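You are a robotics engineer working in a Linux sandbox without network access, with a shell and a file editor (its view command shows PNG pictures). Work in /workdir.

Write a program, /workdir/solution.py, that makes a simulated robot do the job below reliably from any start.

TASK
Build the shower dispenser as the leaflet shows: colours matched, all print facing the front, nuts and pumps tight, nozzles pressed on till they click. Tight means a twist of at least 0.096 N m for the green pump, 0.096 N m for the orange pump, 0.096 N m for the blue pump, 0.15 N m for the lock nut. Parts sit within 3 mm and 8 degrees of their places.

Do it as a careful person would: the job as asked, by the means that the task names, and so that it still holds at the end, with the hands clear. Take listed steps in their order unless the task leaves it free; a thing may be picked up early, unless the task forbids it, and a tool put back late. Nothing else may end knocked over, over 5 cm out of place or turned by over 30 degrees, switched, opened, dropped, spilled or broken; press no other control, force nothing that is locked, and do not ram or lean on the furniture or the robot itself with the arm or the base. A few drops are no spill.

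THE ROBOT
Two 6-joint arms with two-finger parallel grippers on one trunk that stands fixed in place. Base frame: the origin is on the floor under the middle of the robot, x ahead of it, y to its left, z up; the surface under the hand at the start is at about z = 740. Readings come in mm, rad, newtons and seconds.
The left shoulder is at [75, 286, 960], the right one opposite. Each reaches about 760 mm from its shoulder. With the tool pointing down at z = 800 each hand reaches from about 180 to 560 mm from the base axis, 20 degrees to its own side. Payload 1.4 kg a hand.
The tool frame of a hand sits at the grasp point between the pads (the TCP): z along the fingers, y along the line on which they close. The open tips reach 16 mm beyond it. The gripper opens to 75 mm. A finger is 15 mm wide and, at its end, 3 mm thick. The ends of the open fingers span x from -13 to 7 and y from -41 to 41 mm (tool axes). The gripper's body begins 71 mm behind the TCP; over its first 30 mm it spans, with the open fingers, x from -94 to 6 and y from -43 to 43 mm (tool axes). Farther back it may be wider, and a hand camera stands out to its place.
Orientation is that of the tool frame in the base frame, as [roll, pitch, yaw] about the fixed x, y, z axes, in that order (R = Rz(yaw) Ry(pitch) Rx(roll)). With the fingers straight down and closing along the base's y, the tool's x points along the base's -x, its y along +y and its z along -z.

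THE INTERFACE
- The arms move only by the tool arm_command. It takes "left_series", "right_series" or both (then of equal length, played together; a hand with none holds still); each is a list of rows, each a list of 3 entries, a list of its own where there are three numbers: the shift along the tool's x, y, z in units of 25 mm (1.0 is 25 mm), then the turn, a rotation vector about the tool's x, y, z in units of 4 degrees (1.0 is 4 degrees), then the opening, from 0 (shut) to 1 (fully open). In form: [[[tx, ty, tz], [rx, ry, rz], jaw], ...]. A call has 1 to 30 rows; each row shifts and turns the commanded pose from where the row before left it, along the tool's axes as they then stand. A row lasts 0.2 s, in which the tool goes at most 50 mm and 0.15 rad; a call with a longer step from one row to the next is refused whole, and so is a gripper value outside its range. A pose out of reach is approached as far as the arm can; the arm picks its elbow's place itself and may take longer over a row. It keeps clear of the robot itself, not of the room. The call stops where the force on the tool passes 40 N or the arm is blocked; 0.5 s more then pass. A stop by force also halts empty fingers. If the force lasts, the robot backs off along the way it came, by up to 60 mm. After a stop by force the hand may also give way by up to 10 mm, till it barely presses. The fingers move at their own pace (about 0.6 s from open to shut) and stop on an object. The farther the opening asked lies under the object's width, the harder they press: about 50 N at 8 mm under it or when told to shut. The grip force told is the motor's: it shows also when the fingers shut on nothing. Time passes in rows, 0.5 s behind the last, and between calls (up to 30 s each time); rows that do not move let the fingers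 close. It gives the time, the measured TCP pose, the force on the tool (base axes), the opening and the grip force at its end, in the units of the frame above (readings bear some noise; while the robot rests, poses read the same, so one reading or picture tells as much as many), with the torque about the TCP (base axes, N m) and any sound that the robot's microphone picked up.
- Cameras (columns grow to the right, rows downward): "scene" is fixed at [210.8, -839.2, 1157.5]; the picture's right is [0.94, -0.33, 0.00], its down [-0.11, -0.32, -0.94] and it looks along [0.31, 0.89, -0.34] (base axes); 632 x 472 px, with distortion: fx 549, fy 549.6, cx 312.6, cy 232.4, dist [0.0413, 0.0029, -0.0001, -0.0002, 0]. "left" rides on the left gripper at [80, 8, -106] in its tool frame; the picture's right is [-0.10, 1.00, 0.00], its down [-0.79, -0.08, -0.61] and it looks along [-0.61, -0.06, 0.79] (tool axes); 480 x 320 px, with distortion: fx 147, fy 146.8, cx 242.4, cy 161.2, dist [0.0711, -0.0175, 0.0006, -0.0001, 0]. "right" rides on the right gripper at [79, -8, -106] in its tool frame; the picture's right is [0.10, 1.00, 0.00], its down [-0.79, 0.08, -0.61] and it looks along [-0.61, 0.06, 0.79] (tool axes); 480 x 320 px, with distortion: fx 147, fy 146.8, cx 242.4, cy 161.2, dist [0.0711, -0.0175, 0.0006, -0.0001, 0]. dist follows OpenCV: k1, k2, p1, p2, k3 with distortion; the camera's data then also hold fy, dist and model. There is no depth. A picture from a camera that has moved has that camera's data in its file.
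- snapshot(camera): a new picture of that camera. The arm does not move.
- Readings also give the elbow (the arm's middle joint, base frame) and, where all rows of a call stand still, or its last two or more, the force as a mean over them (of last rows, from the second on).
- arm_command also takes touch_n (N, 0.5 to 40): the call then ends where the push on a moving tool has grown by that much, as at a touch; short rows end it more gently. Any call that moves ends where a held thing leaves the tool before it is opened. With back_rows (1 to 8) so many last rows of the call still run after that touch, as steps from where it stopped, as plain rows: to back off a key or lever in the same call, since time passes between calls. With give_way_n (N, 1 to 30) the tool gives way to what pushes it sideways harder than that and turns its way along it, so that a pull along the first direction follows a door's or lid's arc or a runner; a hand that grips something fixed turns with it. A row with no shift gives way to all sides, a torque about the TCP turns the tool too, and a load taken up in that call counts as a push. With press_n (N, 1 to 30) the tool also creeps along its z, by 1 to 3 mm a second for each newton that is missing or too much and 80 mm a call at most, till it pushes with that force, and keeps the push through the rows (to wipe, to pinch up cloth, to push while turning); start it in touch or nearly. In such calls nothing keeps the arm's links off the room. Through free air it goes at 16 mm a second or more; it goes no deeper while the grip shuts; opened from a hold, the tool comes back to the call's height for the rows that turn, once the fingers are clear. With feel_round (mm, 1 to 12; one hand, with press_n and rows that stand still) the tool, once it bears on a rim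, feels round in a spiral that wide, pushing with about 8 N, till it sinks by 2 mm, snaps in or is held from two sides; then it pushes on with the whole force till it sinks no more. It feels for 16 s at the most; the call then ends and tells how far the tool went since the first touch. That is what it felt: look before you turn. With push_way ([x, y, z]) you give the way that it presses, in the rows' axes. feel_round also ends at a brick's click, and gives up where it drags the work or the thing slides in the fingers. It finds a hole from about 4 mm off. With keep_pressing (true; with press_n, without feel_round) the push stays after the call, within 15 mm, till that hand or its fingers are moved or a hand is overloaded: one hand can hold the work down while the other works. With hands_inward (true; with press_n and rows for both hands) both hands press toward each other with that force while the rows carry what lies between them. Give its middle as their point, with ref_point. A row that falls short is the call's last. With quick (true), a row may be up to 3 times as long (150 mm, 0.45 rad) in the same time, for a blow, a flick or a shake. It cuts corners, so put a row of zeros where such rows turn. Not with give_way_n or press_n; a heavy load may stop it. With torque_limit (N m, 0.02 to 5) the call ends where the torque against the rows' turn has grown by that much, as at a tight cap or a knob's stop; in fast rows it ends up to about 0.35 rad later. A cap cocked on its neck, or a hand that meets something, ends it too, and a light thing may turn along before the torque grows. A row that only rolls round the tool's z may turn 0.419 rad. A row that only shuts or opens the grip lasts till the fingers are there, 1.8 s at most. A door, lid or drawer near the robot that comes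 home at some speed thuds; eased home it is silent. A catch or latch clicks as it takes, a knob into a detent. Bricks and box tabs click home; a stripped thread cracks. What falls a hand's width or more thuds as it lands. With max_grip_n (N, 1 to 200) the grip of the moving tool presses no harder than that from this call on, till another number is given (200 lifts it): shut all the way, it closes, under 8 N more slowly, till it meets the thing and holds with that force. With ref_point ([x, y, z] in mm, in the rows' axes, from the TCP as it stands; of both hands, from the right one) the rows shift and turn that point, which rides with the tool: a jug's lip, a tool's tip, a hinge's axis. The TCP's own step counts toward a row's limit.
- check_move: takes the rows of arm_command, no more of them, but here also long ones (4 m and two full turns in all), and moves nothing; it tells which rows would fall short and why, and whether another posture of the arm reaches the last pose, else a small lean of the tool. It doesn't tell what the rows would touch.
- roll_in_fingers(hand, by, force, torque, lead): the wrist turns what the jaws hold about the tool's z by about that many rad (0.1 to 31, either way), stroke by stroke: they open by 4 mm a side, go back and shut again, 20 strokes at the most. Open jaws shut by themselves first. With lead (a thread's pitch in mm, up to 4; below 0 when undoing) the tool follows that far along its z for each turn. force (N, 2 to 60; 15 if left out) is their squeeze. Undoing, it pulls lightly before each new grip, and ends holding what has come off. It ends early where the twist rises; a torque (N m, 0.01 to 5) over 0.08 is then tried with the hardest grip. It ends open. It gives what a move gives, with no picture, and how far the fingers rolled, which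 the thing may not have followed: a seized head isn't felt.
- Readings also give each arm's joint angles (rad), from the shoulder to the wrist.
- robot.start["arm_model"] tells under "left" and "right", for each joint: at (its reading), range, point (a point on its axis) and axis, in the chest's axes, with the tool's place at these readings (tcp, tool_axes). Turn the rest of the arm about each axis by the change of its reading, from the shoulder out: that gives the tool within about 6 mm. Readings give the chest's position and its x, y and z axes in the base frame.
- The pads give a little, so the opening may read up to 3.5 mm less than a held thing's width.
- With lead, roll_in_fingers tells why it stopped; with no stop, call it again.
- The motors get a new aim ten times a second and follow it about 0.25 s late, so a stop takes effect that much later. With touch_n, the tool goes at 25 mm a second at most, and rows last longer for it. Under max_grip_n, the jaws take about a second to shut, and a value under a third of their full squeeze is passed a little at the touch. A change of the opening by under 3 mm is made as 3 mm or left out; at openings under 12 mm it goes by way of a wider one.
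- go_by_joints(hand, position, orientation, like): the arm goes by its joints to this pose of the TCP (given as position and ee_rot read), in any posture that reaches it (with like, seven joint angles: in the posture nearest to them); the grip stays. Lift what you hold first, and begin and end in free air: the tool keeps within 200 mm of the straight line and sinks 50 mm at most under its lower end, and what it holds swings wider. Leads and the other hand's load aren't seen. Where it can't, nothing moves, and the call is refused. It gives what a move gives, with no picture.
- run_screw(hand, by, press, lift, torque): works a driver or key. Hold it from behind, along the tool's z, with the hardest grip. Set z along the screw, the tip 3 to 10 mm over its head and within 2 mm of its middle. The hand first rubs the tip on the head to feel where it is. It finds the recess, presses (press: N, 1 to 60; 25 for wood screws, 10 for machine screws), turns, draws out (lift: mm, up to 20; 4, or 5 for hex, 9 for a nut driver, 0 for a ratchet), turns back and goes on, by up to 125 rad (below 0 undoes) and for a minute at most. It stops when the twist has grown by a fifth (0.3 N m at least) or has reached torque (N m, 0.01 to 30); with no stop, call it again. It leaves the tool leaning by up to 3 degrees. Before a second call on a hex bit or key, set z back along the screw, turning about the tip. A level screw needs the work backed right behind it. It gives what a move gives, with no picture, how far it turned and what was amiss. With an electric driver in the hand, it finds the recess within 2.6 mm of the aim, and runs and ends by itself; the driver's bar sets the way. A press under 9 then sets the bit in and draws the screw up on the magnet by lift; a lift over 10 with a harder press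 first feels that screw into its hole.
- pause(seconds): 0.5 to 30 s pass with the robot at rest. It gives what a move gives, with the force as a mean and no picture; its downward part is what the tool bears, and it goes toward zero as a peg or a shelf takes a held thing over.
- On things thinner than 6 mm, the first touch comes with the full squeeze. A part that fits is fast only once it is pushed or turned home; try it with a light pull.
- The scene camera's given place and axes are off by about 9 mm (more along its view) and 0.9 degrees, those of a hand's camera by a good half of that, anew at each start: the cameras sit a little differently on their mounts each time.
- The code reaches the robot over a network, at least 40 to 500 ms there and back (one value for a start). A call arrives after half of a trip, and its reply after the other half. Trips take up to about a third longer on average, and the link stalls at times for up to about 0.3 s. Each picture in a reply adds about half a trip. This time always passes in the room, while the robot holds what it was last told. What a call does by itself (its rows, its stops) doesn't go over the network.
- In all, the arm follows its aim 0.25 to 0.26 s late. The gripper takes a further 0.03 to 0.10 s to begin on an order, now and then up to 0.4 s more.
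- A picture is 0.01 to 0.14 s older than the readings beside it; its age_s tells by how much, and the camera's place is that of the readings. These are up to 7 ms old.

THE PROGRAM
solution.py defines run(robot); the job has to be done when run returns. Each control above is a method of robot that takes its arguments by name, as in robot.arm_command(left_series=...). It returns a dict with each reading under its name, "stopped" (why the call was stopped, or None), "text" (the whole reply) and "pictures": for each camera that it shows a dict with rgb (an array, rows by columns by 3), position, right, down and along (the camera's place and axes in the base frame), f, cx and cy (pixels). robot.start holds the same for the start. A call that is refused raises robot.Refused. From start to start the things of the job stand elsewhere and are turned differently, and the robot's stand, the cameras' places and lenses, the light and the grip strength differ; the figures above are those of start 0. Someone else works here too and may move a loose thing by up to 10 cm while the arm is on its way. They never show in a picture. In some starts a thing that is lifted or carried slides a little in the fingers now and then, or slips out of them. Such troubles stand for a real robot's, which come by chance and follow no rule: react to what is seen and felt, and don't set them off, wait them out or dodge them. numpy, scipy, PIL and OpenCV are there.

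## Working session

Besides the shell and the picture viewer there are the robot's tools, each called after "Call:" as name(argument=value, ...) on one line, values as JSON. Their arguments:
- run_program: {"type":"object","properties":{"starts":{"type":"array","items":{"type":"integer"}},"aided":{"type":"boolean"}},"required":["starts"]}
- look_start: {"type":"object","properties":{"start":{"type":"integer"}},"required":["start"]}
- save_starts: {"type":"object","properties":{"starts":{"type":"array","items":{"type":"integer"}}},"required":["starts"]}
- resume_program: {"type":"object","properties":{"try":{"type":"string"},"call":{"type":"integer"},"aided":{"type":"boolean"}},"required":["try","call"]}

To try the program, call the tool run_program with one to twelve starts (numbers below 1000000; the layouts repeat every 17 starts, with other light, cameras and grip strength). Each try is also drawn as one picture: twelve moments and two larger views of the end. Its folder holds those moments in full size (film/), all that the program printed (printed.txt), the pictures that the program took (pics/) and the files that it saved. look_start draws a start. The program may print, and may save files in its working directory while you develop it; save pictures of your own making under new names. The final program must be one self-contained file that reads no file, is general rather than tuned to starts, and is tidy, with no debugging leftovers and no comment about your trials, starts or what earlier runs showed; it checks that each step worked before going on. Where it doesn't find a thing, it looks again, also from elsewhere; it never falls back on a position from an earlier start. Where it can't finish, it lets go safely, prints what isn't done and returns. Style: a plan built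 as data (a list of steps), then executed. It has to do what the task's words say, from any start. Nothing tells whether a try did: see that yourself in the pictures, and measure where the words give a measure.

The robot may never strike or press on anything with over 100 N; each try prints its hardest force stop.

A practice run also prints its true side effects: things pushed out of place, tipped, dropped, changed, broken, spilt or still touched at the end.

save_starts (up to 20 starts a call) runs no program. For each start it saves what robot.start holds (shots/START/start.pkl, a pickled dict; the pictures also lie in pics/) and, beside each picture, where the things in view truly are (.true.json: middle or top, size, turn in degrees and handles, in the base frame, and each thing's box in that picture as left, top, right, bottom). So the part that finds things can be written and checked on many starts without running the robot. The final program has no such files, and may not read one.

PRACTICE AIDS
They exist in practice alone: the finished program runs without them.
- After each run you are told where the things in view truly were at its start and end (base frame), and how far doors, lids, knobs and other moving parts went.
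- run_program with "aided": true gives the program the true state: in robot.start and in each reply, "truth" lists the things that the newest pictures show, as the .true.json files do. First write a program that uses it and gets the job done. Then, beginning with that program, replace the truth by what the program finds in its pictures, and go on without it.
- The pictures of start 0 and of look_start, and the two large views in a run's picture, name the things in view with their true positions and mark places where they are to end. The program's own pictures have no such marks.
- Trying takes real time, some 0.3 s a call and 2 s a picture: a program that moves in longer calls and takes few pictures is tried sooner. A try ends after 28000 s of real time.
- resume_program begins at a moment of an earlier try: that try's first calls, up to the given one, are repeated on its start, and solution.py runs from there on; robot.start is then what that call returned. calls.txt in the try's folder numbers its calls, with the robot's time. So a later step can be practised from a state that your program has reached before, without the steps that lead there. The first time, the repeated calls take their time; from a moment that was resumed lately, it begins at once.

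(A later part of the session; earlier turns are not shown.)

```bash
cd /workdir && cat src/j_carry.py src/l_hands.py dev.py
```

```text
# ---------------------------------------------------------------- choosing grasps

TAKING_GAP, LEAVING_GAP, HOVER = 8.0, 4.0, 45.0
REGRASP_COST = 6.0
FALL = 7.0      # mm that a thing may drop when it is set on the table
Carry = namedtuple("Carry", "arm grasp pose goal cost")


def strain(arm, tools, lift, least=0.07):
    """How awkward these tool poses are for the arm, there and that much higher; infinite out of reach."""
    q = arm.joints_for(np.array([tools, shifted(tools, lift * Z)]))
    margins = np.minimum(q - LOWEST, HIGHEST - q)
    cost = (2 * np.exp(-margins / 0.14).sum(-1) + 0.3 * q[..., 4] ** 2 + 0.1 * q[..., 5] ** 2).max(0)
    cost += (norm((tools[..., :3, 3] - arm.root)[..., :2]) / 600) ** 3
    return np.where(margins.min((0, -1)) > least, cost, np.inf)


def crowding(room):
    """The cost of having no more room than this."""
    return np.select([room >= 10, room >= 6, room >= 3, room >= 1], [0, 0.2, 0.8, 3], np.inf)


def height_of(poses, points):
    """How high the lowest of these points is over the table."""
    return (poses[..., 2, :3] @ points.T).min(-1) + poses[..., 2, 3] - TABLE


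def spared(kind, pose, grasps):
    """Grasps that set a thing on the table, leant less and held higher where the hand needs that; and their costs."""
    tools = pose @ grasps
    if height_of(pose, kind.corners) > 1:
        return grasps, 0 * tools[..., 2, 3]
    pitch = np.arctan2(-tools[..., 2, 0], -tools[..., 2, 2]) / DEG
    lean = np.clip(pitch - np.clip(pitch, -30, 46), -kind.slack, kind.slack)
    tools = tools @ frame(PAD) @ spun(Y, lean) @ frame(-PAD)
    load = height_of(tools @ inverse(grasps), kind.corners)
    rise = np.maximum(-load, 1 - height_of(tools, hand_skin(1, 40, corners=True)))
    cost = np.where(load + rise < FALL, (load + rise + np.abs(lean)) / 8, np.inf)
    return inverse(pose) @ shifted(tools, rise[..., None] * Z), cost


def lift_for(space, kind, pose):
    """How far a thing must rise from a pose to be clear of all others."""
    lifts = np.arange(HOVER, 140, 10)
    return lifts[np.argmax(space.room(shifted(pose, np.outer(lifts, Z)), kind_skin(kind)) >= 10)]


def parking(space, kind, area, rests, allowed=None):
    """Poses on free spots of the table, spread over the area (two corners) and in all turns."""
    spots = grid(np.arange(max(area[0, 0], 270), min(area[1, 0], 540), 15), np.arange(*area[:, 1], 15))
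    spots = spots[space.maps[-1][space.cells(spots)] < TABLE]
    spots, chosen = spots[allowed(spots)] if allowed else spots, []
    for spot in spots[np.argsort(np.abs(spots[:, 0] - 370) + 0.25 * np.abs(spots[:, 1]))]:
        if len(chosen) < 14 and all(norm(spot - other) > 75 for other in chosen):
            chosen.append(spot)
    poses = np.array([frame([*spot, 0], about(Z, yaw)) @ frame(-apply(rest_, kind.middle) * [1, 1, 0]) @ rest_
                      for rest_ in rests for spot in chosen for yaw in np.arange(12) * 30 * DEG]).reshape(-1, 4, 4)
    return poses[space.room(shifted(poses, 2 * Z), kind_skin(kind)) >= 16]


class Carrier:
    """Finds the cheapest chain of carries that takes a thing to one of its goals, by way of the table.

    Its table of costs has a column for each hold, and rows for taking the thing from its place and from each
    parking pose, and for setting it to each parking pose and each goal."""

    def __init__(self, arms, space, thing, goals, parks, goal_cost):
        self.space, self.parks, self.poses = space, len(parks), np.concatenate([[thing.pose], parks, parks, goals])
        self.holds = [(arm, grasp) for arm in arms for grasp in thing.kind.grasps]
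        in_hand = thing.parent in arms
        if in_hand:
            self.holds.append((thing.parent, Grasp(inverse(thing.local), thing.parent.opening, 0.0)))
        grasps = np.array([grasp.pose for _, grasp in self.holds])
        is_own = np.arange(len(grasps)) >= len(grasps) - in_hand
        sides, extras = np.array([(arm.side, grasp.cost / 2) for arm, grasp in self.holds]).T
        lifts = [lift_for(space, thing.kind, pose) for pose in self.poses[[0, -1]]]
        self.costs, self.grasps, ways = np.full((len(self.poses), len(grasps)), np.inf), [], {}
        for row, pose in enumerate(self.poses):
            way = row > self.parks, *pose[2].round(2)
            if way not in ways:
                used, cost = spared(thing.kind, pose, grasps) if way[0] else (grasps, np.where(is_own, np.inf, 0))
                tools = pose @ used
                clear = (height_of(tools, hand_skin(1, 40, corners=True)) > 0) & (apply(tools, [88, 0, -120])[:, 2] > TABLE + 15)
                level = np.abs(tools[:, 2, 1]) < 0.35       # the fingers come from above, one on each side
                ways[way] = used, np.where(clear & level, cost + extras, np.inf)
            used, cost = ways[way]
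            self.grasps.append(used)
            for arm in arms:
                columns = np.flatnonzero((sides == arm.side) & np.isfinite(cost))
                tools, is_goal = pose @ used[columns], row > 2 * self.parks
                lift = lifts[1] if is_goal else HOVER if row else lifts[0]
                self.costs[row, columns] = cost[columns] + strain(arm, tools, lift, np.where(is_own[columns], 0.02, 0.07))
                if is_goal:
                    self.costs[row, columns] += goal_cost(arm, tools)
        for tool in thing.tried:
            self.costs[0] += 3 * np.exp(-(norm(step_between(tool, thing.pose @ grasps) * [1, 1, 1, 30, 30, 30]) / 15) ** 2)
        self.checked, self.grace = np.zeros(self.costs.shape, bool), np.outer(2.5 * is_own, Z)
        if in_hand:
            self.costs[0], self.checked[0] = np.where(is_own, 0, np.inf), True

    def check(self, row, column):
        """Adds the cost of crowding at a pose, for this hold and the others of its kind."""
        arm, width = self.holds[column][0], self.holds[column][1].width
        alike = np.array([holder is arm and grasp.width == width for holder, grasp in self.holds])
        columns = np.flatnonzero(alike & ~self.checked[row] & np.isfinite(self.costs[row]))
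        gap = LEAVING_GAP if row > self.parks else TAKING_GAP
        q = arm.joints_for(shifted(self.poses[row] @ self.grasps[row][columns], self.grace[columns]))
        self.costs[row, columns] += crowding(self.space.arm_room(arm, q, hand_skin(arm.side, round(width + 2 * gap))))
        self.checked[row, columns] = True

    def cheapest(self):
        """The cheapest chain by the costs known so far, as rows and columns: take, set, take, ... set."""
        first, taking, setting, ending = np.split(self.costs, [1, 1 + self.parks, 1 + 2 * self.parks])
        totals, origins = [first[0]], []
        for _ in range(3 if self.parks else 0):
            arrivals = setting + totals[-1]
            departures = taking + arrivals.min(1)[:, None] + REGRASP_COST
            totals.append(departures.min(0))
            origins.append((departures.argmin(0), arrivals.argmin(1)))
        ends = np.array(totals)[:, None] + ending
        if not np.isfinite(ends).any():
            return None
        stage, goal, column = np.unravel_index(ends.argmin(), ends.shape)
        links = [(1 + 2 * self.parks + goal, column)]
        for parks, columns in origins[:stage][::-1]:
            park = parks[column]
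            links, column = [(1 + self.parks + park, columns[park]), (1 + park, column), *links], columns[park]
        return [(0, column), *links]

    def first_carry(self):
        """The first carry of the cheapest chain that has room; its goal is None if it ends on the way."""
        while links := self.cheapest():
            unchecked = [link for link in links if not self.checked[link]]
            if not unchecked:
                row, column = links[1]
                goal = row - 1 - 2 * self.parks if len(links) == 2 else None
                return Carry(*self.holds[column], self.poses[row], goal, sum(self.costs[link] for link in links))
            self.check(*unchecked[0])
        return None


# ---------------------------------------------------------------- taking and setting down

IN_HAND = np.array([1.5, 0.5, 1.5, 0.012, 0.04, 0.012])


def no_cost(arm, tools):
    return 0.0


class Hands(Finder):
    """Takes things, and regrips them by way of the table."""

    def tool_for(self, thing, pose, rise=0.0):
        """The tool's pose that puts the held thing at this pose, or so much higher."""
        return shifted(pose @ inverse(thing.local), rise * Z)

    def close_on(self, thing, arm, grasp):
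        """Grips a thing and says so; does nothing more if a look shows that it lies elsewhere."""
        before, arm.jaw = thing.pose, min((grasp.width + 2 * TAKING_GAP) / 75, 1.0)
        self.travel(arm, arm.joints_for(shifted(thing.pose @ grasp.pose, HOVER * Z)))
        if not self.is_there(arm, thing) or norm(step_between(before, thing.pose) * [1, 1, 1, 50, 50, 50]) > 12:
            return False
        tool = thing.pose @ grasp.pose
        thing.tried.append(tool)
        on_table = height_of(tool, self.skin(arm)) < 2.5
        self.come_down(arm, shifted(tool, 4 * on_table * Z))
        if on_table:
            self.ease(arm, shifted(tool, -2.5 * Z))
        if norm((tool - arm.pose)[:3, 3]) > 7:
            self.map.lose(thing)
            raise Trouble(f"the fingers did not get round the {thing.name}")
        self.grip(arm, 0)
        if not -4.5 < arm.opening - grasp.width < 2.5:
            self.map.lose(thing)
            raise Trouble(f"the fingers did not close on the {thing.name}")
        self.map.put(thing, arm.pose @ self.squeezed(inverse(arm.pose) @ thing.pose, grasp), IN_HAND, arm)
        thing.gripped = thing.local
        return True

    def take(self, thing, arm, grasp):
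        """Grips and lifts a thing, unless it has been moved."""
        lift = lift_for(self.space(thing), thing.kind, thing.pose)
        if self.close_on(thing, arm, grasp):
            self.glide(arm, shifted(arm.pose, lift * Z))
            self.look(arm, thing)

    @staticmethod
    def squeezed(local, grasp):
        """A thing's pose in the hand once the pads have centred it and squared it up."""
        pads = grasp.pose @ frame(PAD)
        step = step_between(frame(PAD), local @ pads) * [1, 0, 1, 0, 1, 0]
        return nudged(frame(PAD), step) @ inverse(pads)

    def let_go(self, arm, thing, pose, spread, parent=None):
        """Opens the fingers a little and draws them up off the thing, which should then have this pose."""
        self.relax(arm)
        self.map.put(thing, pose, spread, parent)
        self.grip(arm, arm.opening + 1 + 2 * LEAVING_GAP)
        self.glide(arm, shifted(arm.pose, HOVER * Z), speed=80)

    def carry_over(self, thing, pose, rise):
        """Carries the held thing to this height over a pose."""
        self.travel(thing.parent, thing.parent.joints_for(self.tool_for(thing, pose, rise)))

    def correct(self, thing, pose, rise):
        """The same tool pose after a new look; it may be only a small turn from where the tool is."""
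        tool = self.tool_for(thing, pose, rise)
        if norm(step_between(thing.parent.pose, tool)[3:]) > 0.3:
            raise Trouble(f"the {thing.name} has swung in the fingers")
        return tool

    def set_down(self, thing, pose):
        """Sets the held thing on the table."""
        def leant():
            return pose @ spared(thing.kind, pose, inverse(thing.local))[0] @ thing.local

        arm = thing.parent
        self.carry_over(thing, leant(), 25)
        self.look(arm, thing)
        self.ease(arm, self.correct(thing, leant(), -2.5), speed=35)
        self.let_go(arm, thing, pose, RESTING * [0.4, 0.4, 1, 1, 1, 0.4])
        self.is_there(arm, thing)

    def next_carry(self, thing, goals, goal_cost):
        """The first carry on the thing's way to one of these poses, with as few ways of parking as will do."""
        space, parks = self.space(thing), thing.kind.parks
        for rests in [[], parks[:1], parks] if tilt_of(thing.pose) < 0.5 else [[], parks]:
            spots = parking(space, thing.kind, self.area, rests)
            carry = Carrier(self.arms, space, thing, goals, spots, goal_cost).first_carry()
            if carry and (carry.cost < 2 * REGRASP_COST or rests is parks):
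                return carry
        raise NoGrasp(f"no grasp takes the {thing.name} to its place")

    def fetch(self, thing, goals, goal_cost=no_cost, oriented=False):
        """Gets the thing into a hand that can take it to one of the goals; gives that goal's number.

        goals is a function that gives their poses as they are known by then. With oriented, the thing is
        turned over until it is known which way round it is."""
        doubts = 2 * oriented
        for _ in range(16):
            if not thing.known:
                self.search(thing)
            if doubts and not thing.sure and thing.parent is None:
                self.inspect(thing)
            carry = self.next_carry(thing, goals(), goal_cost)
            if thing.parent not in self.arms:
                self.take(thing, carry.arm, carry.grasp)
            elif carry.goal is None:
                self.set_down(thing, carry.pose)
            elif thing.sure or not doubts:
                return carry.goal
            else:
                doubts -= 1
                with contextlib.suppress(NoGrasp):
                    self.put_aside(thing)
        raise Trouble(f"the {thing.name} did not come into a fit grasp")

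    def put_aside(self, thing, allowed=None):
        """Moves a thing to a free spot of the table; allowed is a function that says which spots may be used."""
        for rests in (thing.kind.parks[:1], thing.kind.parks):
            spots = parking(self.space(thing), thing.kind, self.area, rests, allowed)
            with contextlib.suppress(NoGrasp):
                choice = self.fetch(thing, lambda: spots, lambda arm, tools: norm(tools[:, :3, 3] - thing.middle) / 400)
                return self.set_down(thing, spots[choice])
        raise NoGrasp(f"there is no spot for the {thing.name}")

    def lay_down(self, thing):
        """Lowers the held thing onto a free spot of the table just as it lies in the fingers, and lets go."""
        arm = thing.parent
        lowest = height_of(arm.pose, self.skin(arm))
        spots = parking(self.space(), thing.kind, self.area, [shifted(thing.pose, -thing.pose[:3, 3] * [1, 1, 0] - lowest * Z)])
        costs = strain(arm, self.tool_for(thing, spots), HOVER, least=0.02)
        if not np.isfinite(costs).any():
            raise Trouble(f"there is no spot for the {thing.name}")
        self.carry_over(thing, spots[costs.argmin()], 25)
        self.ease(arm, self.tool_for(thing, spots[costs.argmin()], -2.5), speed=35)
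        self.let_go(arm, thing, spots[costs.argmin()], LOOSE)
        self.map.lose(thing)

    def empty_hands(self, but=None):
        for load in filter(None, map(self.held, self.arms)):
            if load is not but:
                try:
                    self.put_aside(load)
                except NoGrasp:
                    self.lay_down(load)

    def get_clear(self):
        """Opens an empty hand, and draws the hand up till it and its load are clear of all things."""
        arm = self.busy
        if not self.held(arm) and arm.jaw == 0:
            self.grip(arm, arm.opening + 1 + 2 * LEAVING_GAP)
        poses = shifted(arm.pose, np.outer(np.arange(0, 160, 10), Z))
        poses = poses[:np.argmin(np.r_[leeway(arm.joints_for(poses)) > 0, False])]
        clear = self.space().room(poses, self.skin(arm)) >= 10
        if not all(thing.known for thing in self.things.values() if thing.kind.grasps):
            clear &= poses[:, 2, 3] > TABLE + 150
        if len(poses) and not clear[0]:
            self.glide(arm, poses[np.argmax(clear) if clear.any() else -1], speed=60)
# dev wrapper: logging, truth comparison, state for resuming
from devv import *
import traceback
def f1(x): return np.array2string(np.asarray(x,float),precision=1,separator=',').replace(' ','').replace('.,',',').replace('.]',']')
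class Spy:
    def __init__(s,r): s.r=r;s.start=r.start;s.Refused=r.Refused;s.n=0;s.t=0;s.truth=None;s.last=None;s.log=open('log.txt','w',buffering=1);s.npic=0;s.peak=None
    def say(s,*a): print(f'[{s.n}|{s.t:.0f}]',*a,file=s.log)
    def __getattr__(s,k):
        def f(**a):
            r=getattr(s.r,k)(**a);s.n+=1;s.t=r.get('t',s.t)
            if k=='snapshot': s.truth=r.get('truth');s.npic+=1
            else:
                s.peak=max((getattr(s,'peak',None) or r['left_wrist_force'],r['left_wrist_force'],r['right_wrist_force']),key=lambda f:f[2]);s.last=r
                odd=[l for l in r['text'].split('\n') if not l.startswith(('left','right','t:','chest','stops so far'))]
                if odd or r['stopped']: s.say('!!',k,r['stopped'],odd)
            return r
        return f
def short(t): return t.name[0]+t.name.split()[-1][:3] if ' ' in t.name else t.name
def pname(p): return None if p is None else p.name
def state(R):
    M=R.map
    return dict(n=R.robot.n,spread=M.spread.astype(np.float32),area=getattr(R,'area',None),arms=[{k:getattr(a,k) for k in('errors','aim','droop','jaw','last_look','tint','q','opening','mount','root','swing')} for a in M.arms],
      things={n:(t.local,pname(t.parent),t.known,t.votes) for n,t in M.things.items()},extra={k:v for k,v in vars(R).items() if k in('done','clicked','astray')},busy=R.arms.index(R.busy))
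def restore(R,S):
    M=R.map;M.spread=S['spread'].astype(float);R.area=S['area'];nodes={**M.things,**{a.name:a for a in M.arms},None:None}
    for a,d in zip(M.arms,S['arms']): vars(a).update(d)
    for n,(l,p,k,pl) in S['things'].items(): t=M.things[n];t.local,t.parent,t.known,t.votes=l,nodes[p],k,(pl if np.shape(pl)==t.votes.shape else t.votes)
    vars(R).update(S.get('extra',{}));R.busy=R.arms[S.get('busy',0)]
def save(R,tag=''):
    os.makedirs('st',exist_ok=True);pickle.dump(state(R),open(f'st/{R.robot.n}.pkl','wb'));R.robot.say('== state',R.robot.n,tag)
def resumed(cls,robot,run,n,st):
    first=pickle.load(open(f'/workdir/shots/{st}/start.pkl','rb'));spy=Spy(robot);spy.start=first;spy.n=n
    R=cls(spy);restore(R,pickle.load(open(f'/workdir/runs/{run}/st/{n}.pkl','rb')));return R
def rel_truth(R,t):
    """estimate minus truth, relative to the stand (stand axes)"""
    T=truth_poses(R.robot.truth or[]);st=R.things['stand']
    if 'stand' not in T or t is st: return ''
    c=[x for x in R.robot.truth if x['name'].replace('lock ','')==('nut' if 'nut' in t.name else t.name)]
    if not c: return ''
    pts=apply(t.pose,t.kind.corners);mid=(pts.min(0)+pts.max(0))/2 if tilt_of(t.pose)>.5 else t.middle
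    x=min(c,key=lambda x:norm(x['centre']-mid));tr=apply(inverse(T['stand']),x['centre'])
    return f"true{f1(tr)}y{wrap(x['yaw']*DEG-yaw_of(T['stand']))/DEG:.0f}t{x['tilt']:.0f} err{f1(apply(inverse(st.pose),mid)-tr)}"
def traced(cls):
    class D(cls):
        def look(s,arm,*w):
            err=None
            try: r=super().look(arm,*w)
            except Trouble as e: err=e
            got=s.fits
            os.makedirs('lk',exist_ok=True);P=s.picture
            pickle.dump(s.robot.truth,open(f'lk/{s.robot.n}.tru','wb'));pickle.dump((state(s),P.arm.side,P.raw,P.focal,P.centre,P.dist),open(f'lk/{s.robot.n}.pkl','wb'))
            s.robot.say(' look',arm.name[0],*[f"{short(t)}:{-1 if got[t] is None else got[t]:.2f}".replace('0.','.')+(' '+rel_truth(s,t) if t is w[-1] or t.parent is arm else '') for t in w if got[t] is not None or t is w[-1]],'bad',*[short(t) for t,v in got.items() if v==0 and t not in w])
            if err: raise err
            return r
        def ease(s,arm,pose,*a,**k):
            super().ease(arm,pose,*a,**k);m=step_between(pose,arm.pose);s.robot.say(' ease miss',f1(m[:3]),f1(m[3:]/DEG),'lag',f1((arm.aim-arm.q)*1000))
        def grip(s,arm,*a,**k):
            super().grip(arm,*a,**k);s.robot.say(' grip',f1(a),'->',arm.opening,s.robot.last[arm.name+'_finger_force'])
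        def take(s,t,arm,g):
            T=t.pose@g.pose;s.robot.say('take',t.name,arm.name,f1(t.pose[:3,3]),'head',round(yaw_of(T@frame(rotation=DOWN))/DEG),'pitch',round(np.arccos(-T[2,2])/DEG),'w',g.width);return super().take(t,arm,g)
        def set_down(s,t,p):
            s.robot.say('set_down',t.name,f1(p[:3,3]),round(yaw_of(p)/DEG),round(tilt_of(p)/DEG));return super().set_down(t,p)
        def insert(s,t,*a,**k):
            s.robot.say('insert',t.name);return super().insert(t,*a,**k)
        def slot_in(s,t,*a,**k):
            s.robot.say('slot_in',t.name);return super().slot_in(t,*a,**k)
        def grope(s,t,h,poses,**k):
            super().grope(t,h,poses,**k);m=step_between(poses[-1],s.place_on(t,h));s.robot.say(' grope',len(poses),'at',f1(s.place_on(t,h)[:3,3]),'miss',f1(m[:3]),f1(m[3:]/DEG))
        def feel_in(s,t,h,seat,rim,aside):
            r=super().feel_in(t,h,seat,rim,aside);s.robot.say(' feel_in',r,f1(aside),f'{s.rise_over(t,h,seat)-rim:.1f}');return r
        def press_on_top(s,t):
            s.robot.say('press_on_top');r=super().press_on_top(t);s.look_at_work(s.busy,t);return r
        def press(s,a):
            s.robot.peak=None;p=a.pose;n=s.robot.n;so=pressing(a,a.q)[1];r=super().press(a);m=step_between(p,a.pose);s.robot.say(' press',r,f'soft {so:.1f} calls',s.robot.n-n,f1(m[:3]),f1(m[3:]/DEG),f1(s.robot.peak));return r
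        def let_go(s,arm,t,*a):
            super().let_go(arm,t,*a)
            if 'nozzle' in t.name and t.parent: s.look_at_work(arm,t)
        def search(s,t,*a,**k):
            s.robot.say('search',t.name,f1(t.middle));save(s,'search');r=super().search(t,*a,**k);s.robot.say(' found',f1(t.middle),'tilt',round(tilt_of(t.pose)/DEG),'yaw',round(wrap(yaw_of(t.pose)-yaw_of(s.things['stand'].pose))/DEG),f1(t.votes),rel_truth(s,t));return r
        def inspect(s,t):
            s.robot.say('inspect',t.name,f1(t.votes));super().inspect(t);s.robot.say(' inspected',f1(t.votes))
        def slide_along(s,t,p):
            s.robot.say('slide',f1(p[0]*[1,1,1/DEG]),'->',f1(p[-1]*[1,1,1/DEG]));super().slide_along(t,p);T=truth_poses(s.robot.truth or[]).get('stand')
            s.robot.say(' slid est',f1(t.pose[:2,3]),round(yaw_of(t.pose)/DEG),'true',*(() if T is None else (f1(T[:3,3]),round(yaw_of(T)/DEG))));save(s,'slid')
        def longest_hold(s,t,p):
            r=super().longest_hold(t,p);s.robot.say(' hold',r[0].name,r[2],'of',len(p),'to',f1(p[r[2]-1][:2,3]),round(yaw_of(p[r[2]-1])/DEG));return r
        def winding(s,*a):
            r=super().winding(*a);s.robot.say(' winding',r.arm.name,*r[1:]);return r
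        def stroke(s,ax,th,w,b,arc):
            r=super().stroke(ax,th,w,b,arc);a=w.arm;m=apply(inverse(ax),apply(a.pose,PAD));s.robot.say(f' stroke {arc:.0f} twist {r:.3f} lag {STIFFNESS[5]*(a.q-a.aim)[5]:.2f} tq {a.wrench[5]:.2f} open {a.opening} pad',f1(m));return r
        def scrub(s,arm,pose,*a):
            super().scrub(arm,pose,*a);m=step_between(pose,arm.pose);s.robot.say(' scrub',a,'miss',f1(m[:3]),f1(m[3:]/DEG))
        def survey(s):
            super().survey();s.robot.say('unknown',[n for n,t in s.things.items() if not t.known]);save(s,'survey')
    for name in ['attempt']:
        def f(s,step,name=name,**k):
            s.robot.say('STEP',step.part)
            try: getattr(cls,name)(s,step,**k)
            except Trouble as e:
                s.robot.say('TROUBLE',step.part,e,[f'{x.name}' for x in traceback.extract_tb(e.__traceback__)][1:]);save(s,'trouble')
                s.troubles=getattr(s,'troubles',0)+1
                if s.troubles>=MAXT[0]: raise KeyboardInterrupt
                raise
            s.done=getattr(s,'done',[])+[step.part];save(s,'done '+step.part)
        setattr(D,name,f)
    return D
MAXT=[4]
def full(robot,resume=None,maxt=4,stages=None):
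    MAXT[0]=maxt
    R=resumed(traced(Builder),robot,*resume) if resume else traced(Builder)(Spy(robot))
    try:
        if not resume: R.survey()
        done=getattr(R,'done',[])
        left=R.carry_out([[s for s in stage if s.part not in done] for stage in PLAN[:stages]]);R.withdraw();print('left',len(left))
    except KeyboardInterrupt: print('gave up')
    except Exception: traceback.print_exc(file=R.robot.log);print('crash')
    R.robot.say('END cpu',time.process_time(),'pics',R.robot.npic)
def load_look(run,n):
    S,side,raw,f,c,d=pickle.load(open(f'/workdir/runs/{run}/lk/{n}.pkl','rb'))
    class Rb: start=pickle.load(open('/workdir/shots/0/start.pkl','rb'))
    R=Builder(Rb);restore(R,S);a=R.arms[side<0];C=chain(a.root,a.q)[0]@a.mount
    P=Picture(dict(rgb=raw,f=f[0],fy=f[1],cx=c[0],cy=c[1],dist=d,position=C[:3,3],right=C[:3,0],down=C[:3,1],along=C[:3,2]),a)
    return R,P
```

```bash
cd /workdir && grep -h TROUBLE runs/029*/log.txt | cut -c1-210; grep -h " press \|press_on_top" runs/029*/log.txt | cut -c1-120
```

```text
[100|229] TROUBLE green flask the fingers did not get round the green flask ['attempt', 'set_in', 'bring', 'fetch', 'take', 'take', 'close_on']
[117|275] TROUBLE green flask the fingers did not get round the green flask ['attempt', 'set_in', 'bring', 'fetch', 'take', 'take', 'close_on']
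[228|513] TROUBLE orange nameplate the orange nameplate slipped out of the fingers ['attempt', 'set_in', 'bring', 'fetch', 'take', 'take', 'glide', 'drag_along', 'follow', 'send', 'call']
[334|751] TROUBLE blue nameplate the blue nameplate did not go in ['attempt', 'set_in', 'bring', 'slot_in', 'slot_in']
[364|822] TROUBLE blue nameplate the arm was stopped: stopped in row 6 (left hand): the force on the tool passed its limit at 40 N (the readings are from after the stop); the commanded pose is now the measured 
[367|858] TROUBLE second nut the arm was stopped: stopped in row 11 (right hand): the held thing left the tool; the commanded pose is now the measured one ['attempt', 'screw_on', 'screw_down', 'stroke', 'stroke
[376|874] TROUBLE second nut the arm was stopped: stopped in row 10 (right hand): the held thing left the tool; the commanded pose is now the measured one ['attempt', 'screw_on', 'screw_down', 'stroke', 'stroke
[55|130] TROUBLE green flask the stand is not where it was ['attempt', 'set_in', 'bring', 'check_work']
[243|500] TROUBLE blue nameplate the blue nameplate did not go in ['attempt', 'set_in', 'bring', 'slot_in', 'slot_in']
[298|613] TROUBLE blue nameplate the blue nameplate did not go in ['attempt', 'set_in', 'bring', 'slot_in', 'slot_in']
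[311|633] TROUBLE blue nameplate the fingers did not close on the blue nameplate ['attempt', 'set_in', 'bring', 'fetch', 'take', 'take', 'close_on']
[264|559] TROUBLE orange nameplate the orange nameplate did not go in ['attempt', 'set_in', 'bring', 'slot_in', 'slot_in']
[331|705] TROUBLE blue nameplate the blue nameplate did not go all the way down ['attempt', 'set_in', 'push_home']
[365|788] TROUBLE blue nameplate the blue nameplate did not go in ['attempt', 'set_in', 'bring', 'slot_in', 'slot_in']
[417|899] TROUBLE blue nameplate the blue nameplate did not go all the way down ['attempt', 'set_in', 'push_home']
[431|928] TROUBLE blue nameplate the fingers did not close on the blue nameplate ['attempt', 'set_in', 'bring', 'fetch', 'take', 'take', 'close_on']
[581|1279] TROUBLE first nut the first nut did not go in ['attempt', 'screw_on', 'bring', 'insert', 'insert']
[582|1280] TROUBLE first nut no grasp takes the first nut to its place ['attempt', 'screw_on', 'bring', 'fetch', 'next_carry']
[313|736] TROUBLE second nut the second nut has swung in the fingers ['attempt', 'screw_on', 'bring', 'insert', 'insert', 'feel_in', 'feel_in', 'line_up', 'correct']
[336|780] TROUBLE second nut the second nut is not on its thread ['attempt', 'screw_on', 'screw_down']
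[358|833] TROUBLE second nut no grasp takes the second nut to its place ['attempt', 'screw_on', 'bring', 'fetch', 'next_carry']
[371|866] TROUBLE second nut no grasp takes the second nut to its place ['attempt', 'screw_on', 'bring', 'fetch', 'next_carry']
[383|901] TROUBLE second nut no grasp takes the second nut to its place ['attempt', 'screw_on', 'bring', 'fetch', 'next_carry']
[395|936] TROUBLE second nut no grasp takes the second nut to its place ['attempt', 'screw_on', 'bring', 'fetch', 'next_carry']
[407|971] TROUBLE second nut no grasp takes the second nut to its place ['attempt', 'screw_on', 'bring', 'fetch', 'next_carry']
[255|523] TROUBLE orange nameplate the fingers did not close on the orange nameplate ['attempt', 'set_in', 'bring', 'fetch', 'take', 'take', 'close_on']
[337|708] TROUBLE blue nameplate the blue nameplate did not go in ['attempt', 'set_in', 'bring', 'slot_in', 'slot_in']
[459|1042] TROUBLE second nut the arm was stopped: stopped in row 16 (right hand): the held thing left the tool; the commanded pose is now the measured one ['attempt', 'screw_on', 'screw_down', 'stroke', 'strok
[470|1065] TROUBLE second nut the arm was stopped: stopped in row 14 (right hand): the held thing left the tool; the commanded pose is now the measured one ['attempt', 'screw_on', 'screw_down', 'stroke', 'strok
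[691|1543] TROUBLE green nozzle the green nozzle did not click ['attempt', 'click_on']
[738|1655] TROUBLE green nozzle the green nozzle did not click ['attempt', 'click_on']
[153|349] TROUBLE blue flask the blue flask has swung in the fingers ['attempt', 'set_in', 'bring', 'insert', 'insert', 'feel_in', 'feel_in', 'line_up', 'correct']
[156|357] TROUBLE blue flask the blue flask has swung in the fingers ['attempt', 'set_in', 'bring', 'fetch', 'put_aside', 'set_down', 'set_down', 'correct']
[177|393] TROUBLE blue flask the blue flask has swung in the fingers ['attempt', 'set_in', 'bring', 'insert', 'insert', 'feel_in', 'feel_in', 'line_up', 'correct']
[182|405] TROUBLE blue flask the blue flask has swung in the fingers ['attempt', 'set_in', 'bring', 'insert', 'insert', 'feel_in', 'feel_in', 'line_up', 'correct']
[314|691] TROUBLE blue nameplate the blue nameplate did not go in ['attempt', 'set_in', 'bring', 'slot_in', 'slot_in']
[664|1546] TROUBLE orange nozzle the right arm cannot reach that far ['attempt', 'click_on', 'bring', 'insert', 'insert', 'feel_in', 'feel_in', 'line_up', 'settle', 'ease', 'ease', 'line']
[178|420] TROUBLE blue nameplate the blue nameplate did not go all the way down ['attempt', 'set_in', 'push_home']
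[195|460] TROUBLE blue nameplate the blue nameplate did not go all the way down ['attempt', 'set_in', 'push_home']
[208|488] TROUBLE blue nameplate the fingers did not close on the blue nameplate ['attempt', 'set_in', 'bring', 'fetch', 'take', 'take', 'close_on']
[333|830] TROUBLE first nut the arm was stopped: stopped in row 22 (left hand): the held thing left the tool; the commanded pose is now the measured one ['attempt', 'screw_on', 'screw_down', 'stroke', 'stroke',
[216|471] TROUBLE orange nameplate the orange nameplate did not go all the way down ['attempt', 'set_in', 'push_home']
[401|921] TROUBLE second nut the second nut is not on its thread ['attempt', 'screw_on', 'screw_down']
[421|961] TROUBLE second nut the second nut slipped out of the fingers ['attempt', 'screw_on', 'bring', 'fetch', 'take', 'take', 'glide', 'drag_along', 'follow', 'send', 'call']
[777|1816] TROUBLE blue nozzle the arm was stopped: stopped in row 1 (right hand): the force on the tool passed its limit at 40 N (the readings are from after the stop); the commanded pose is now the measured o
[782|1822] TROUBLE blue nozzle the right arm cannot reach that far ['attempt', 'click_on', 'bring', 'insert', 'insert', 'settle', 'ease', 'ease', 'line']
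[248|532] TROUBLE orange nameplate the orange nameplate did not go all the way down ['attempt', 'set_in', 'push_home']
[716|1557] TROUBLE blue nozzle the blue nozzle is not on its stem ['attempt', 'click_on']
[719|1562] TROUBLE blue nozzle the right arm cannot reach that far ['attempt', 'click_on', 'bring', 'insert', 'insert', 'settle', 'ease', 'ease', 'line']
[755|1618] TROUBLE blue nozzle the blue nozzle is not on its stem ['attempt', 'click_on']
[776|1667] TROUBLE blue nozzle the fingers did not close on the blue nozzle ['attempt', 'click_on', 'bring', 'fetch', 'take', 'take', 'close_on']
[797|1716] TROUBLE blue nozzle the fingers did not close on the blue nozzle ['attempt', 'click_on', 'bring', 'fetch', 'take', 'take', 'close_on']
[817|1764] TROUBLE blue nozzle the fingers did not close on the blue nozzle ['attempt', 'click_on', 'bring', 'fetch', 'take', 'take', 'close_on']
[249|587] TROUBLE orange nameplate the fingers did not close on the orange nameplate ['attempt', 'set_in', 'bring', 'fetch', 'take', 'take', 'close_on']
[331|776] TROUBLE blue nameplate no grasp takes the blue nameplate to its place ['attempt', 'set_in', 'bring', 'fetch', 'next_carry']
[360|850] TROUBLE blue nameplate no grasp takes the blue nameplate to its place ['attempt', 'set_in', 'bring', 'fetch', 'next_carry']
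[387|912] TROUBLE blue nameplate no grasp takes the blue nameplate to its place ['attempt', 'set_in', 'bring', 'fetch', 'next_carry']
[418|986] TROUBLE blue nameplate the fingers did not get round the blue nameplate ['attempt', 'set_in', 'bring', 'fetch', 'take', 'take', 'close_on']
[438|1036] TROUBLE blue nameplate the blue nameplate slipped out of the fingers ['attempt', 'set_in', 'bring', 'fetch', 'set_down', 'set_down', 'carry_over', 'travel', 'drive', 'drag_along', 'follow', 'send', '
[458|1083] TROUBLE blue nameplate the fingers did not close on the blue nameplate ['attempt', 'set_in', 'bring', 'fetch', 'take', 'take', 'close_on']
[218|464] TROUBLE orange nameplate the orange nameplate did not go in ['attempt', 'set_in', 'bring', 'slot_in', 'slot_in']
[289|602] TROUBLE blue nameplate the blue nameplate did not go all the way down ['attempt', 'set_in', 'push_home']
[308|646] TROUBLE blue nameplate the blue nameplate did not go all the way down ['attempt', 'set_in', 'push_home']
[367|778] TROUBLE blue nameplate the blue nameplate did not go in ['attempt', 'set_in', 'bring', 'slot_in', 'slot_in']
[407|867] TROUBLE blue nameplate the blue nameplate slipped out of the fingers ['attempt', 'set_in', 'bring', 'slot_in', 'slot_in', 'grope', 'grope', 'feel', 'follow', 'send', 'call']
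[466|1009] TROUBLE bar the bar slipped out of the fingers ['attempt', 'set_in', 'bring', 'fetch', 'take', 'take', 'glide', 'drag_along', 'follow', 'send', 'call']
[674|1544] TROUBLE orange pump the arm was stopped: stopped in row 22 (right hand): the held thing left the tool; the commanded pose is now the measured one ['attempt', 'screw_on', 'screw_down', 'stroke', 'stro
[707|1671]  press True soft 6.8 calls 7 [3.9,1.9,-5.6] [-0,-0.4,-0.2] [-0.4,-0.1,16.7]
[731|1718]  press True soft 6.6 calls 4 [1.1,1.4,-6.3] [0,-0.3,-0.1] [0.4,0.4,15.3]
[782|1834]  press True soft 4.1 calls 6 [3.3,0.7,-7.7] [-0.1,-0.4,-0.1] [-4.1,-0.7,24.4]
[572|1313]  press True soft 4.9 calls 5 [1.7,-0.8,-6.5] [-0.1,-0.2,0.1] [-0.6,0.6,20.1]
[649|1492]  press True soft 4.8 calls 6 [1.6,1.7,-7.5] [0.1,0.2,-0.1] [-2.1,0.2,25.6]
[697|1599]  press True soft 5.7 calls 8 [2.8,2,-7.2] [0.1,-0.2,-0.1] [-2.3,-0.5,21.3]
[652|1450]  press True soft 4.7 calls 6 [2.8,0.2,-6.9] [-0.1,0.1,-0.3] [-2.3,-2.4,27.3]
[715|1579]  press True soft 4.2 calls 6 [2.8,1.1,-5.8] [0.2,-0.1,-0.2] [-3.1,-1.6,26.4]
[746|1633]  press True soft 3.8 calls 6 [4.4,0.8,-6.5] [0.1,-0.4,-0.1] [-3.1,-1,25.1]
[669|1509]  press False soft 7.9 calls 6 [2,-0.3,-1.7] [-0,-0.5,-0.6] [-1.2,-1.9,11.9]
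[674|1514] press_on_top
[689|1542]  press False soft 3.4 calls 9 [3.9,-2.5,-1] [-0.7,-0.7,0.2] [1,-0.4,29]
[722|1628] press_on_top
[736|1654]  press False soft 3.4 calls 9 [2.8,1.3,-0.1] [0.7,-0.4,0.2] [-4.4,0.7,26]
[755|1698] press_on_top
[767|1722]  press True soft 3.4 calls 7 [7.1,-10.5,87.1] [-5.3,-11.6,-0.6] [-3.1,-0.4,32.2]
[793|1771]  press False soft 6.7 calls 7 [1.8,1,-2.6] [0,0.2,-0.5] [-1.4,-0.7,18.6]
[798|1777] press_on_top
[813|1803]  press True soft 3.7 calls 9 [2.7,-1.7,-3.4] [-0.2,-0.3,0.1] [-4.1,0.8,26]
[837|1850]  press True soft 6.3 calls 4 [3.1,1.9,-6.8] [-0.3,0,-0.2] [-0.8,-0.7,15.8]
[635|1484]  press True soft 5.2 calls 8 [1,-1,-6.2] [0.4,0.6,0.2] [-0.7,0.3,22.6]
[689|1588]  press True soft 5.3 calls 5 [1.3,-0.4,-7.5] [0,0.4,-0.1] [-2.5,-1.9,20.5]
[711|1631]  press True soft 4.6 calls 4 [1.5,-0,-6.3] [-0.3,0.1,-0.2] [-3.2,0,15]
[563|1420]  press True soft 5.3 calls 5 [2.1,1.9,-6.9] [-0.1,-0.2,-0.3] [-2.5,-1.7,21.7]
[608|1515]  press True soft 3.5 calls 5 [1.2,1.8,-4.9] [0.1,-0.2,0.1] [-2.6,-2.4,22.7]
[638|1579]  press True soft 4.9 calls 5 [1.8,1,-5.6] [-0.2,-0.4,-0.1] [-0.9,-0.9,20.7]
[684|1617]  press True soft 5.1 calls 6 [1.8,0.3,-7.7] [-0.1,0,0.2] [0,0.8,23.9]
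[751|1775]  press True soft 4.4 calls 9 [4.6,1.1,-8.1] [0.1,-0.5,-0.6] [-1.8,-0.5,27.9]
[809|1869]  press True soft 2.8 calls 5 [-1.1,0.7,-6.8] [-0.1,0.3,-0.1] [-0.2,0.7,20.1]
[636|1421]  press True soft 4.6 calls 4 [2.2,0.6,-6.1] [0,-0.8,0.3] [-0.7,3.7,18.8]
[682|1500]  press True soft 4.1 calls 5 [0.7,-0.6,-6] [0.3,-0.3,0.1] [-1,-0.4,23]
[715|1557]  press False soft 3.1 calls 7 [-46.2,-20.2,-72.4] [-6.6,14.8,0.4] [-2,-1.9,21.6]
[754|1618]  press False soft 3.1 calls 7 [-50.9,-18.3,-62] [-6.8,15.7,0.4] [1.1,1.2,22.9]
```

```bash
cd /workdir && cat src/e_arm.py src/c_kin.py src/h_space.py
```

```text
# ---------------------------------------------------------------- an arm and how it truly lies

SAG = np.array([0, 0.0008, 0.0008, 0.008, 0.003, 0])
ARM_SPREAD = np.array([[0.008, 0.01, 0.01, 0.04, 0.022, 0.042],    # joint offsets
                       [0, 0.0006, 0.0006, 0.003, 0.002, 0],       # sag for each N m
                       [0.0012, 0.0015, 0.002, 0.003, 0.002, 0.002],   # what changes with the posture
                       [2.5, 3, 3, 0.004, 0.007, 0.002],           # the place of its root
                       [4, 4.5, 4.5, 0.006, 0.006, 0.004]])        # the camera on its mount
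WOBBLE = 2


def camera_pose(data):
    axes = Rotation.from_matrix(np.c_[data["right"], data["down"], data["along"]]).as_matrix()
    return frame(data["position"], axes)


class Arm:
    """One arm: its readings, and the errors that lie between them and the truth."""

    def __init__(self, name, start, first_slot):
        self.name, self.side = name, 1 if name == "left" else -1
        model, chest = start["arm_model"][name], np.array(start["chest position"])
        self.root = chest + [*model["point"][0][:2], model["point"][1][2]]
        self.read(start)
        self.mount = inverse(chain(self.root, self.q)[0]) @ camera_pose(start["pictures"][name])
        self.errors = np.zeros(ARM_SPREAD.shape)
        self.errors[0, 3], self.errors[3, 4] = 0.03, -0.012
        tool, points, axes = chain(self.root, joints_for(self.root, aimed((340, 160 * self.side, 850), 0)))
        self.swing = np.cross(axes, tool[:3, 3] - points)
        self.slot = first_slot + np.arange(ARM_SPREAD.size)
        self.aim, self.jaw, self.droop = self.q, 1.0, 0.0
        self.resting = HOME + np.eye(6)[0] * 0.8 * self.side
        self.last_look, self.tint = self.q, None

    def read(self, reply):
        turned = Rotation.from_euler("xyz", reply[f"{self.name}_ee_rot"]).as_matrix()
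        self.q = joints_for(self.root, frame(reply[f"{self.name}_position"], turned))
        self.opening = reply[f"{self.name}_opening"]
        self.wrench = np.r_[reply[f"{self.name}_wrist_force"], reply[f"{self.name}_wrist_torque"]]

    def footing(self, errors):
        """The joints' offsets turn the hand but hardly shift it in the middle of its range."""
        return nudged(frame(self.root - errors[..., 0, :] @ self.swing), errors[..., 3, :]) @ frame(-self.root)

    def bend(self, q, errors):
        return errors[..., 0, :] + (SAG + errors[..., 1, :]) * weight_torques(self.root, q) + errors[..., WOBBLE, :]

    def tool_at(self, q, errors=None):
        errors = self.errors if errors is None else errors
        return self.footing(errors) @ chain(self.root, q + self.bend(q, errors))[0]

    def camera_at(self, q, errors=None):
        errors = self.errors if errors is None else errors
        return self.tool_at(q, errors) @ nudged(self.mount, errors[..., 4, :])

    def joints_for(self, pose):
        """The readings at which the tool truly has this pose."""
        bent = joints_for(self.root, inverse(self.footing(self.errors)) @ pose)
        return bent - self.bend(bent - self.errors[0], self.errors)

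    @property
    def pose(self):
        return self.tool_at(self.q)

    def effects(self, place, q):
        """How each error shifts and turns the tool or the camera, about the room's origin."""
        trials = self.errors + 1e-5 * np.eye(self.errors.size).reshape(-1, *self.errors.shape)
        pose = place(q)
        return lever(-pose[:3, 3]) @ step_between(pose, place(q, trials)).T / 1e-5


# ---------------------------------------------------------------- kinematics
# Joint angles here are yaw, three pitches, the wrist's bend and its roll, alike for both arms.

SHOULDER, UPPER_ARM, FOREARM, WRIST = 20.0, 264.0, np.array([245.0, 0, 60.0]), 74.0
TCP = np.array([44.0, 0, 166.3])
DOWN = np.diag([-1.0, 1, -1])
LOWEST = np.array([-2.4, -1.53, -1.15, -3.1, -1.53, -2.05])
HIGHEST = np.array([2.4, 2.05, 1.48, -0.04, 1.53, 2.05])
HOME = np.array([0.0, -0.12, 0.22, -0.35, 0, 0])
STIFFNESS = np.array([80.0, 80, 80, 10, 10, 10])     # N m for each rad
FRICTION = np.array([3, 9.5, 8, 5.5, 4.5, 5.5]) / 1000   # rad by which a joint trails its aim


def aimed(position, heading, pitch=0.0, roll=0.0):
    """A tool pose that leans towards a heading; the camera lies behind it, unless rolled. In degrees."""
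    return frame(position) @ spun(Z, heading) @ spun(Y, -np.asarray(pitch)) @ spun(Z, roll) @ frame(rotation=DOWN)


def chain(root, q):
    """The tool's pose, and a point on each joint's axis with that axis."""
    yaw = about(Z, q[..., 0])
    upper, fore, wrist = (yaw @ about(Y, q[..., 1:k].sum(-1)) for k in (2, 3, 4))
    bend = wrist @ about(X, q[..., 4])
    tool = bend @ about(Z, q[..., 5]) @ DOWN
    links = [root + 0 * yaw[..., 0], yaw[..., 0] * SHOULDER, upper[..., 2] * UPPER_ARM,
             fore @ FOREARM, wrist[..., 2] * -WRIST, 0 * yaw[..., 0]]
    points = np.cumsum(np.stack(links, -2), -2)
    axes = np.stack([yaw[..., 2], *[yaw[..., 1]] * 3, wrist[..., 0], bend[..., 2]], -2)
    return frame(points[..., 5, :] + tool @ TCP, tool), points, axes


def joints_for(root, pose):
    """Joint angles that give the tool this pose; out of reach, the elbow's is beyond its range."""
    x, y, z = np.moveaxis(apply(pose, -TCP) - root, -1, 0)
    yaw = np.arctan2(y, x)
    hand = about(Z, -yaw) @ pose[..., :3, :3] @ DOWN
    pitch = np.arctan2(hand[..., 0, 2], hand[..., 2, 2])
    bend = -np.arcsin(np.clip(hand[..., 1, 2], -1, 1))
    roll = np.arctan2(hand[..., 1, 0], hand[..., 1, 1])
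    out, up = np.hypot(x, y) - SHOULDER + WRIST * np.sin(pitch), z + WRIST * np.cos(pitch)
    span = np.hypot(out, up)
    corner = (UPPER_ARM ** 2 + span ** 2 - FOREARM @ FOREARM) / (2 * UPPER_ARM * span)
    upper = np.arctan2(out, up) - np.arccos(np.clip(corner, -1, 1))
    fore = np.arctan2(out - UPPER_ARM * np.sin(upper), up - UPPER_ARM * np.cos(upper))
    fore = (fore - np.arctan2(FOREARM[0], FOREARM[2]) + 2) % (2 * np.pi) - 2
    return np.stack([yaw, upper, fore - upper, pitch - fore, bend, roll], -1)


def leeway(q):
    """How far each set of joint angles stays inside the joints' ranges."""
    return np.minimum(q - LOWEST, HIGHEST - q).min(-1)


def weight_torques(root, q):
    """Roughly what the arm's own weight puts on each joint, in N m."""
    tool, points, axes = chain(root, q)
    middles = (points[..., 1:4, :] + points[..., 2:5, :]) / 2
    centres = [*np.moveaxis(middles, -2, 0), apply(tool, [-36, 0, -120])]
    torques = np.zeros(q.shape)
    for centre, newtons, joints in zip(centres, (13, 10, 4.5, 11), (2, 3, 4, 6)):
        moments = (np.cross(centre[..., None, :] - points, -Z * newtons / 1000) * axes).sum(-1)
        torques[..., :joints] += moments[..., :joints]
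    return torques


def load_torques(root, q, wrench, point=None):
    """The joint torques with which the tool exerts a force (N) at a point, and a torque (N m)."""
    tool, points, axes = chain(root, q)
    point = tool[..., :3, 3] if point is None else point
    arms = (point[..., None, :] - points) / 1000
    return ((np.cross(arms, wrench[..., None, :3]) + wrench[..., None, 3:]) * axes).sum(-1)


# ---------------------------------------------------------------- free space

PLATFORM_EDGE, PLATFORM_TOP = 168.0, 865.0


@functools.lru_cache(40)
def hand_skin(side, opening, corners=False):
    """Points on the hand, closer together towards the fingertips; or its corners alone."""
    solids = hand_solids(side, opening)
    if corners:
        return np.vstack([solid.corners for solid in solids])
    return np.vstack([solid.skin(5 if solid.centre[2] > -20 else 9) for solid in solids]).astype(np.float32)


@functools.cache
def kind_skin(kind):
    return np.vstack([solid.skin(7) for solid in kind.solids]).astype(np.float32)


class Space:
    """A height map of the things on the table, widened by several margins."""
    CELL, CORNER, CELLS = 2.0, np.array([60.0, -760.0]), np.array([450, 760])
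    MARGINS = np.array([1, 3, 6, 10, 16, 50])

    def __init__(self, things):
        height = np.zeros(self.CELLS, np.float32)
        height[:int((PLATFORM_EDGE - self.CORNER[0]) / self.CELL)] = PLATFORM_TOP
        for thing in things:
            for solid in thing.kind.solids:
                self.stamp(height, solid, thing.pose)
        self.maps = []
        for margin in self.MARGINS:
            disc = cv2.getStructuringElement(cv2.MORPH_ELLIPSE, [2 * int(margin / self.CELL) + 1] * 2)
            self.maps.append(cv2.dilate(height, disc) + np.float32(margin))
        self.maps = np.array(self.maps).reshape(len(self.MARGINS), -1)

    def stamp(self, height, solid, pose):
        corners = (apply(pose, solid.corners)[:, :2] - self.CORNER) / self.CELL
        low, high = np.clip([corners.min(0) - 1, corners.max(0) + 2], 0, self.CELLS).astype(int)
        cells = grid(np.arange(low[0], high[0]), np.arange(low[1], high[1]))
        planes = solid.planes @ inverse(pose)
        outside = ((cells + 0.5) * self.CELL + self.CORNER) @ planes[:, :2].T + planes[:, 3] - 0.8
        level = -outside / np.where(np.abs(planes[:, 2]) < 1e-6, 1e-6, planes[:, 2])
        top = np.where(planes[:, 2] > -1e-6, level, np.inf).min(1)
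        there = top > np.where(planes[:, 2] > -1e-6, TABLE, level).max(1)
        np.maximum.at(height, tuple(cells[there].T), top[there] - 0.8)

    def cells(self, points):
        cells = np.clip((points[..., :2] - self.CORNER) / self.CELL, 0, self.CELLS - 1).astype(np.int32)
        return cells[..., 0] * self.CELLS[1] + cells[..., 1]

    def room(self, poses, points):
        """For each pose, the widest margin that these points keep; 0 where they touch."""
        room = np.zeros(len(poses))
        for rows in np.array_split(np.arange(len(poses)), 1 + len(poses) // 200):
            placed = apply(poses[rows].astype(np.float32), points)
            cells, z = self.cells(placed), placed[..., 2]
            clear = z.min(1, initial=np.inf) > TABLE + 0.8
            for margin, height in zip(self.MARGINS[:-1], self.maps):
                clear[clear] = (z[clear] > height[cells[clear]]).all(1)
                room[rows[clear]] = margin
        return room

    def arm_room(self, arm, q, points):
        """The same for postures of an arm, with its wrist and forearm; the robot shuns its platform by its own readings."""
        tools, joints, _ = chain(arm.root, q)
        links = np.stack([joints[:, 4], joints[:, 3], joints[:, 2:4].mean(1)], 1)
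        clear = (links[..., 2] > np.maximum(self.maps[-1][self.cells(links)], TABLE + 50)).all(1)
        near = clear & (tools[:, 0, 3] < PLATFORM_EDGE + 200) & (tools[:, 2, 3] < PLATFORM_TOP + 60)
        placed = apply(tools[near].astype(np.float32), points)
        clear[near] = ((placed[..., 0] > PLATFORM_EDGE + 5) | (placed[..., 2] > PLATFORM_TOP + 5)).all(1)
        return self.room(arm.tool_at(q), points) * clear

    def route(self, arm, start, goal, points):
        """Postures to pass from one posture to another with these points of the hand and its load."""
        @functools.cache
        def room_between(a, b):
            a, b = np.array(a), np.array(b)
            q = np.linspace(a, b, 2 + int(np.abs(b - a) @ [500, 450, 350, 250, 200, 150] / 14))
            return self.arm_room(arm, q[1:], points).min()

        def ways_out(q):
            pose = arm.tool_at(q)
            inward = unit((arm.root - pose[:3, 3]) * [1, 1, 0])
            sideways = np.array([0 * X, 50 * inward, 120 * inward, -60 * inward, -90 * X])
            found = arm.joints_for(shifted(pose, np.vstack([sideways + rise * Z for rise in (0, 35, 70, 110, 160, 220)])))
            return [q, *found[1:][leeway(found[1:]) > 0.04]]

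        ends = np.maximum(self.arm_room(arm, np.array([start, goal]), points), 0)
        hubs = [[], *[[np.r_[yaw, HOME[1:5], roll]] for yaw, roll in ((start[0], start[5]), (goal[0], goal[5]))]]
        routes = [np.array([start, a, *hub, b, goal]) for a in ways_out(start) for b in ways_out(goal) for hub in hubs]
        routes.sort(key=lambda route: norm(np.diff(route, axis=0) * [4, 4, 3, 2, 2, 1]).sum())
        for margin in (16, 10, 6, 3):
            for route in routes:
                needs = [min(margin, ends[0]), *[margin] * (len(route) - 3), min(margin, ends[1])]
                if all(norm(b - a) < 1e-9 or room_between(tuple(a), tuple(b)) >= need
                       for a, b, need in zip(route, route[1:], needs)):
                    return [b for a, b in zip(route, route[1:]) if norm(b - a) > 1e-9]
        raise Trouble(f"no free way for the {arm.name} arm")
```

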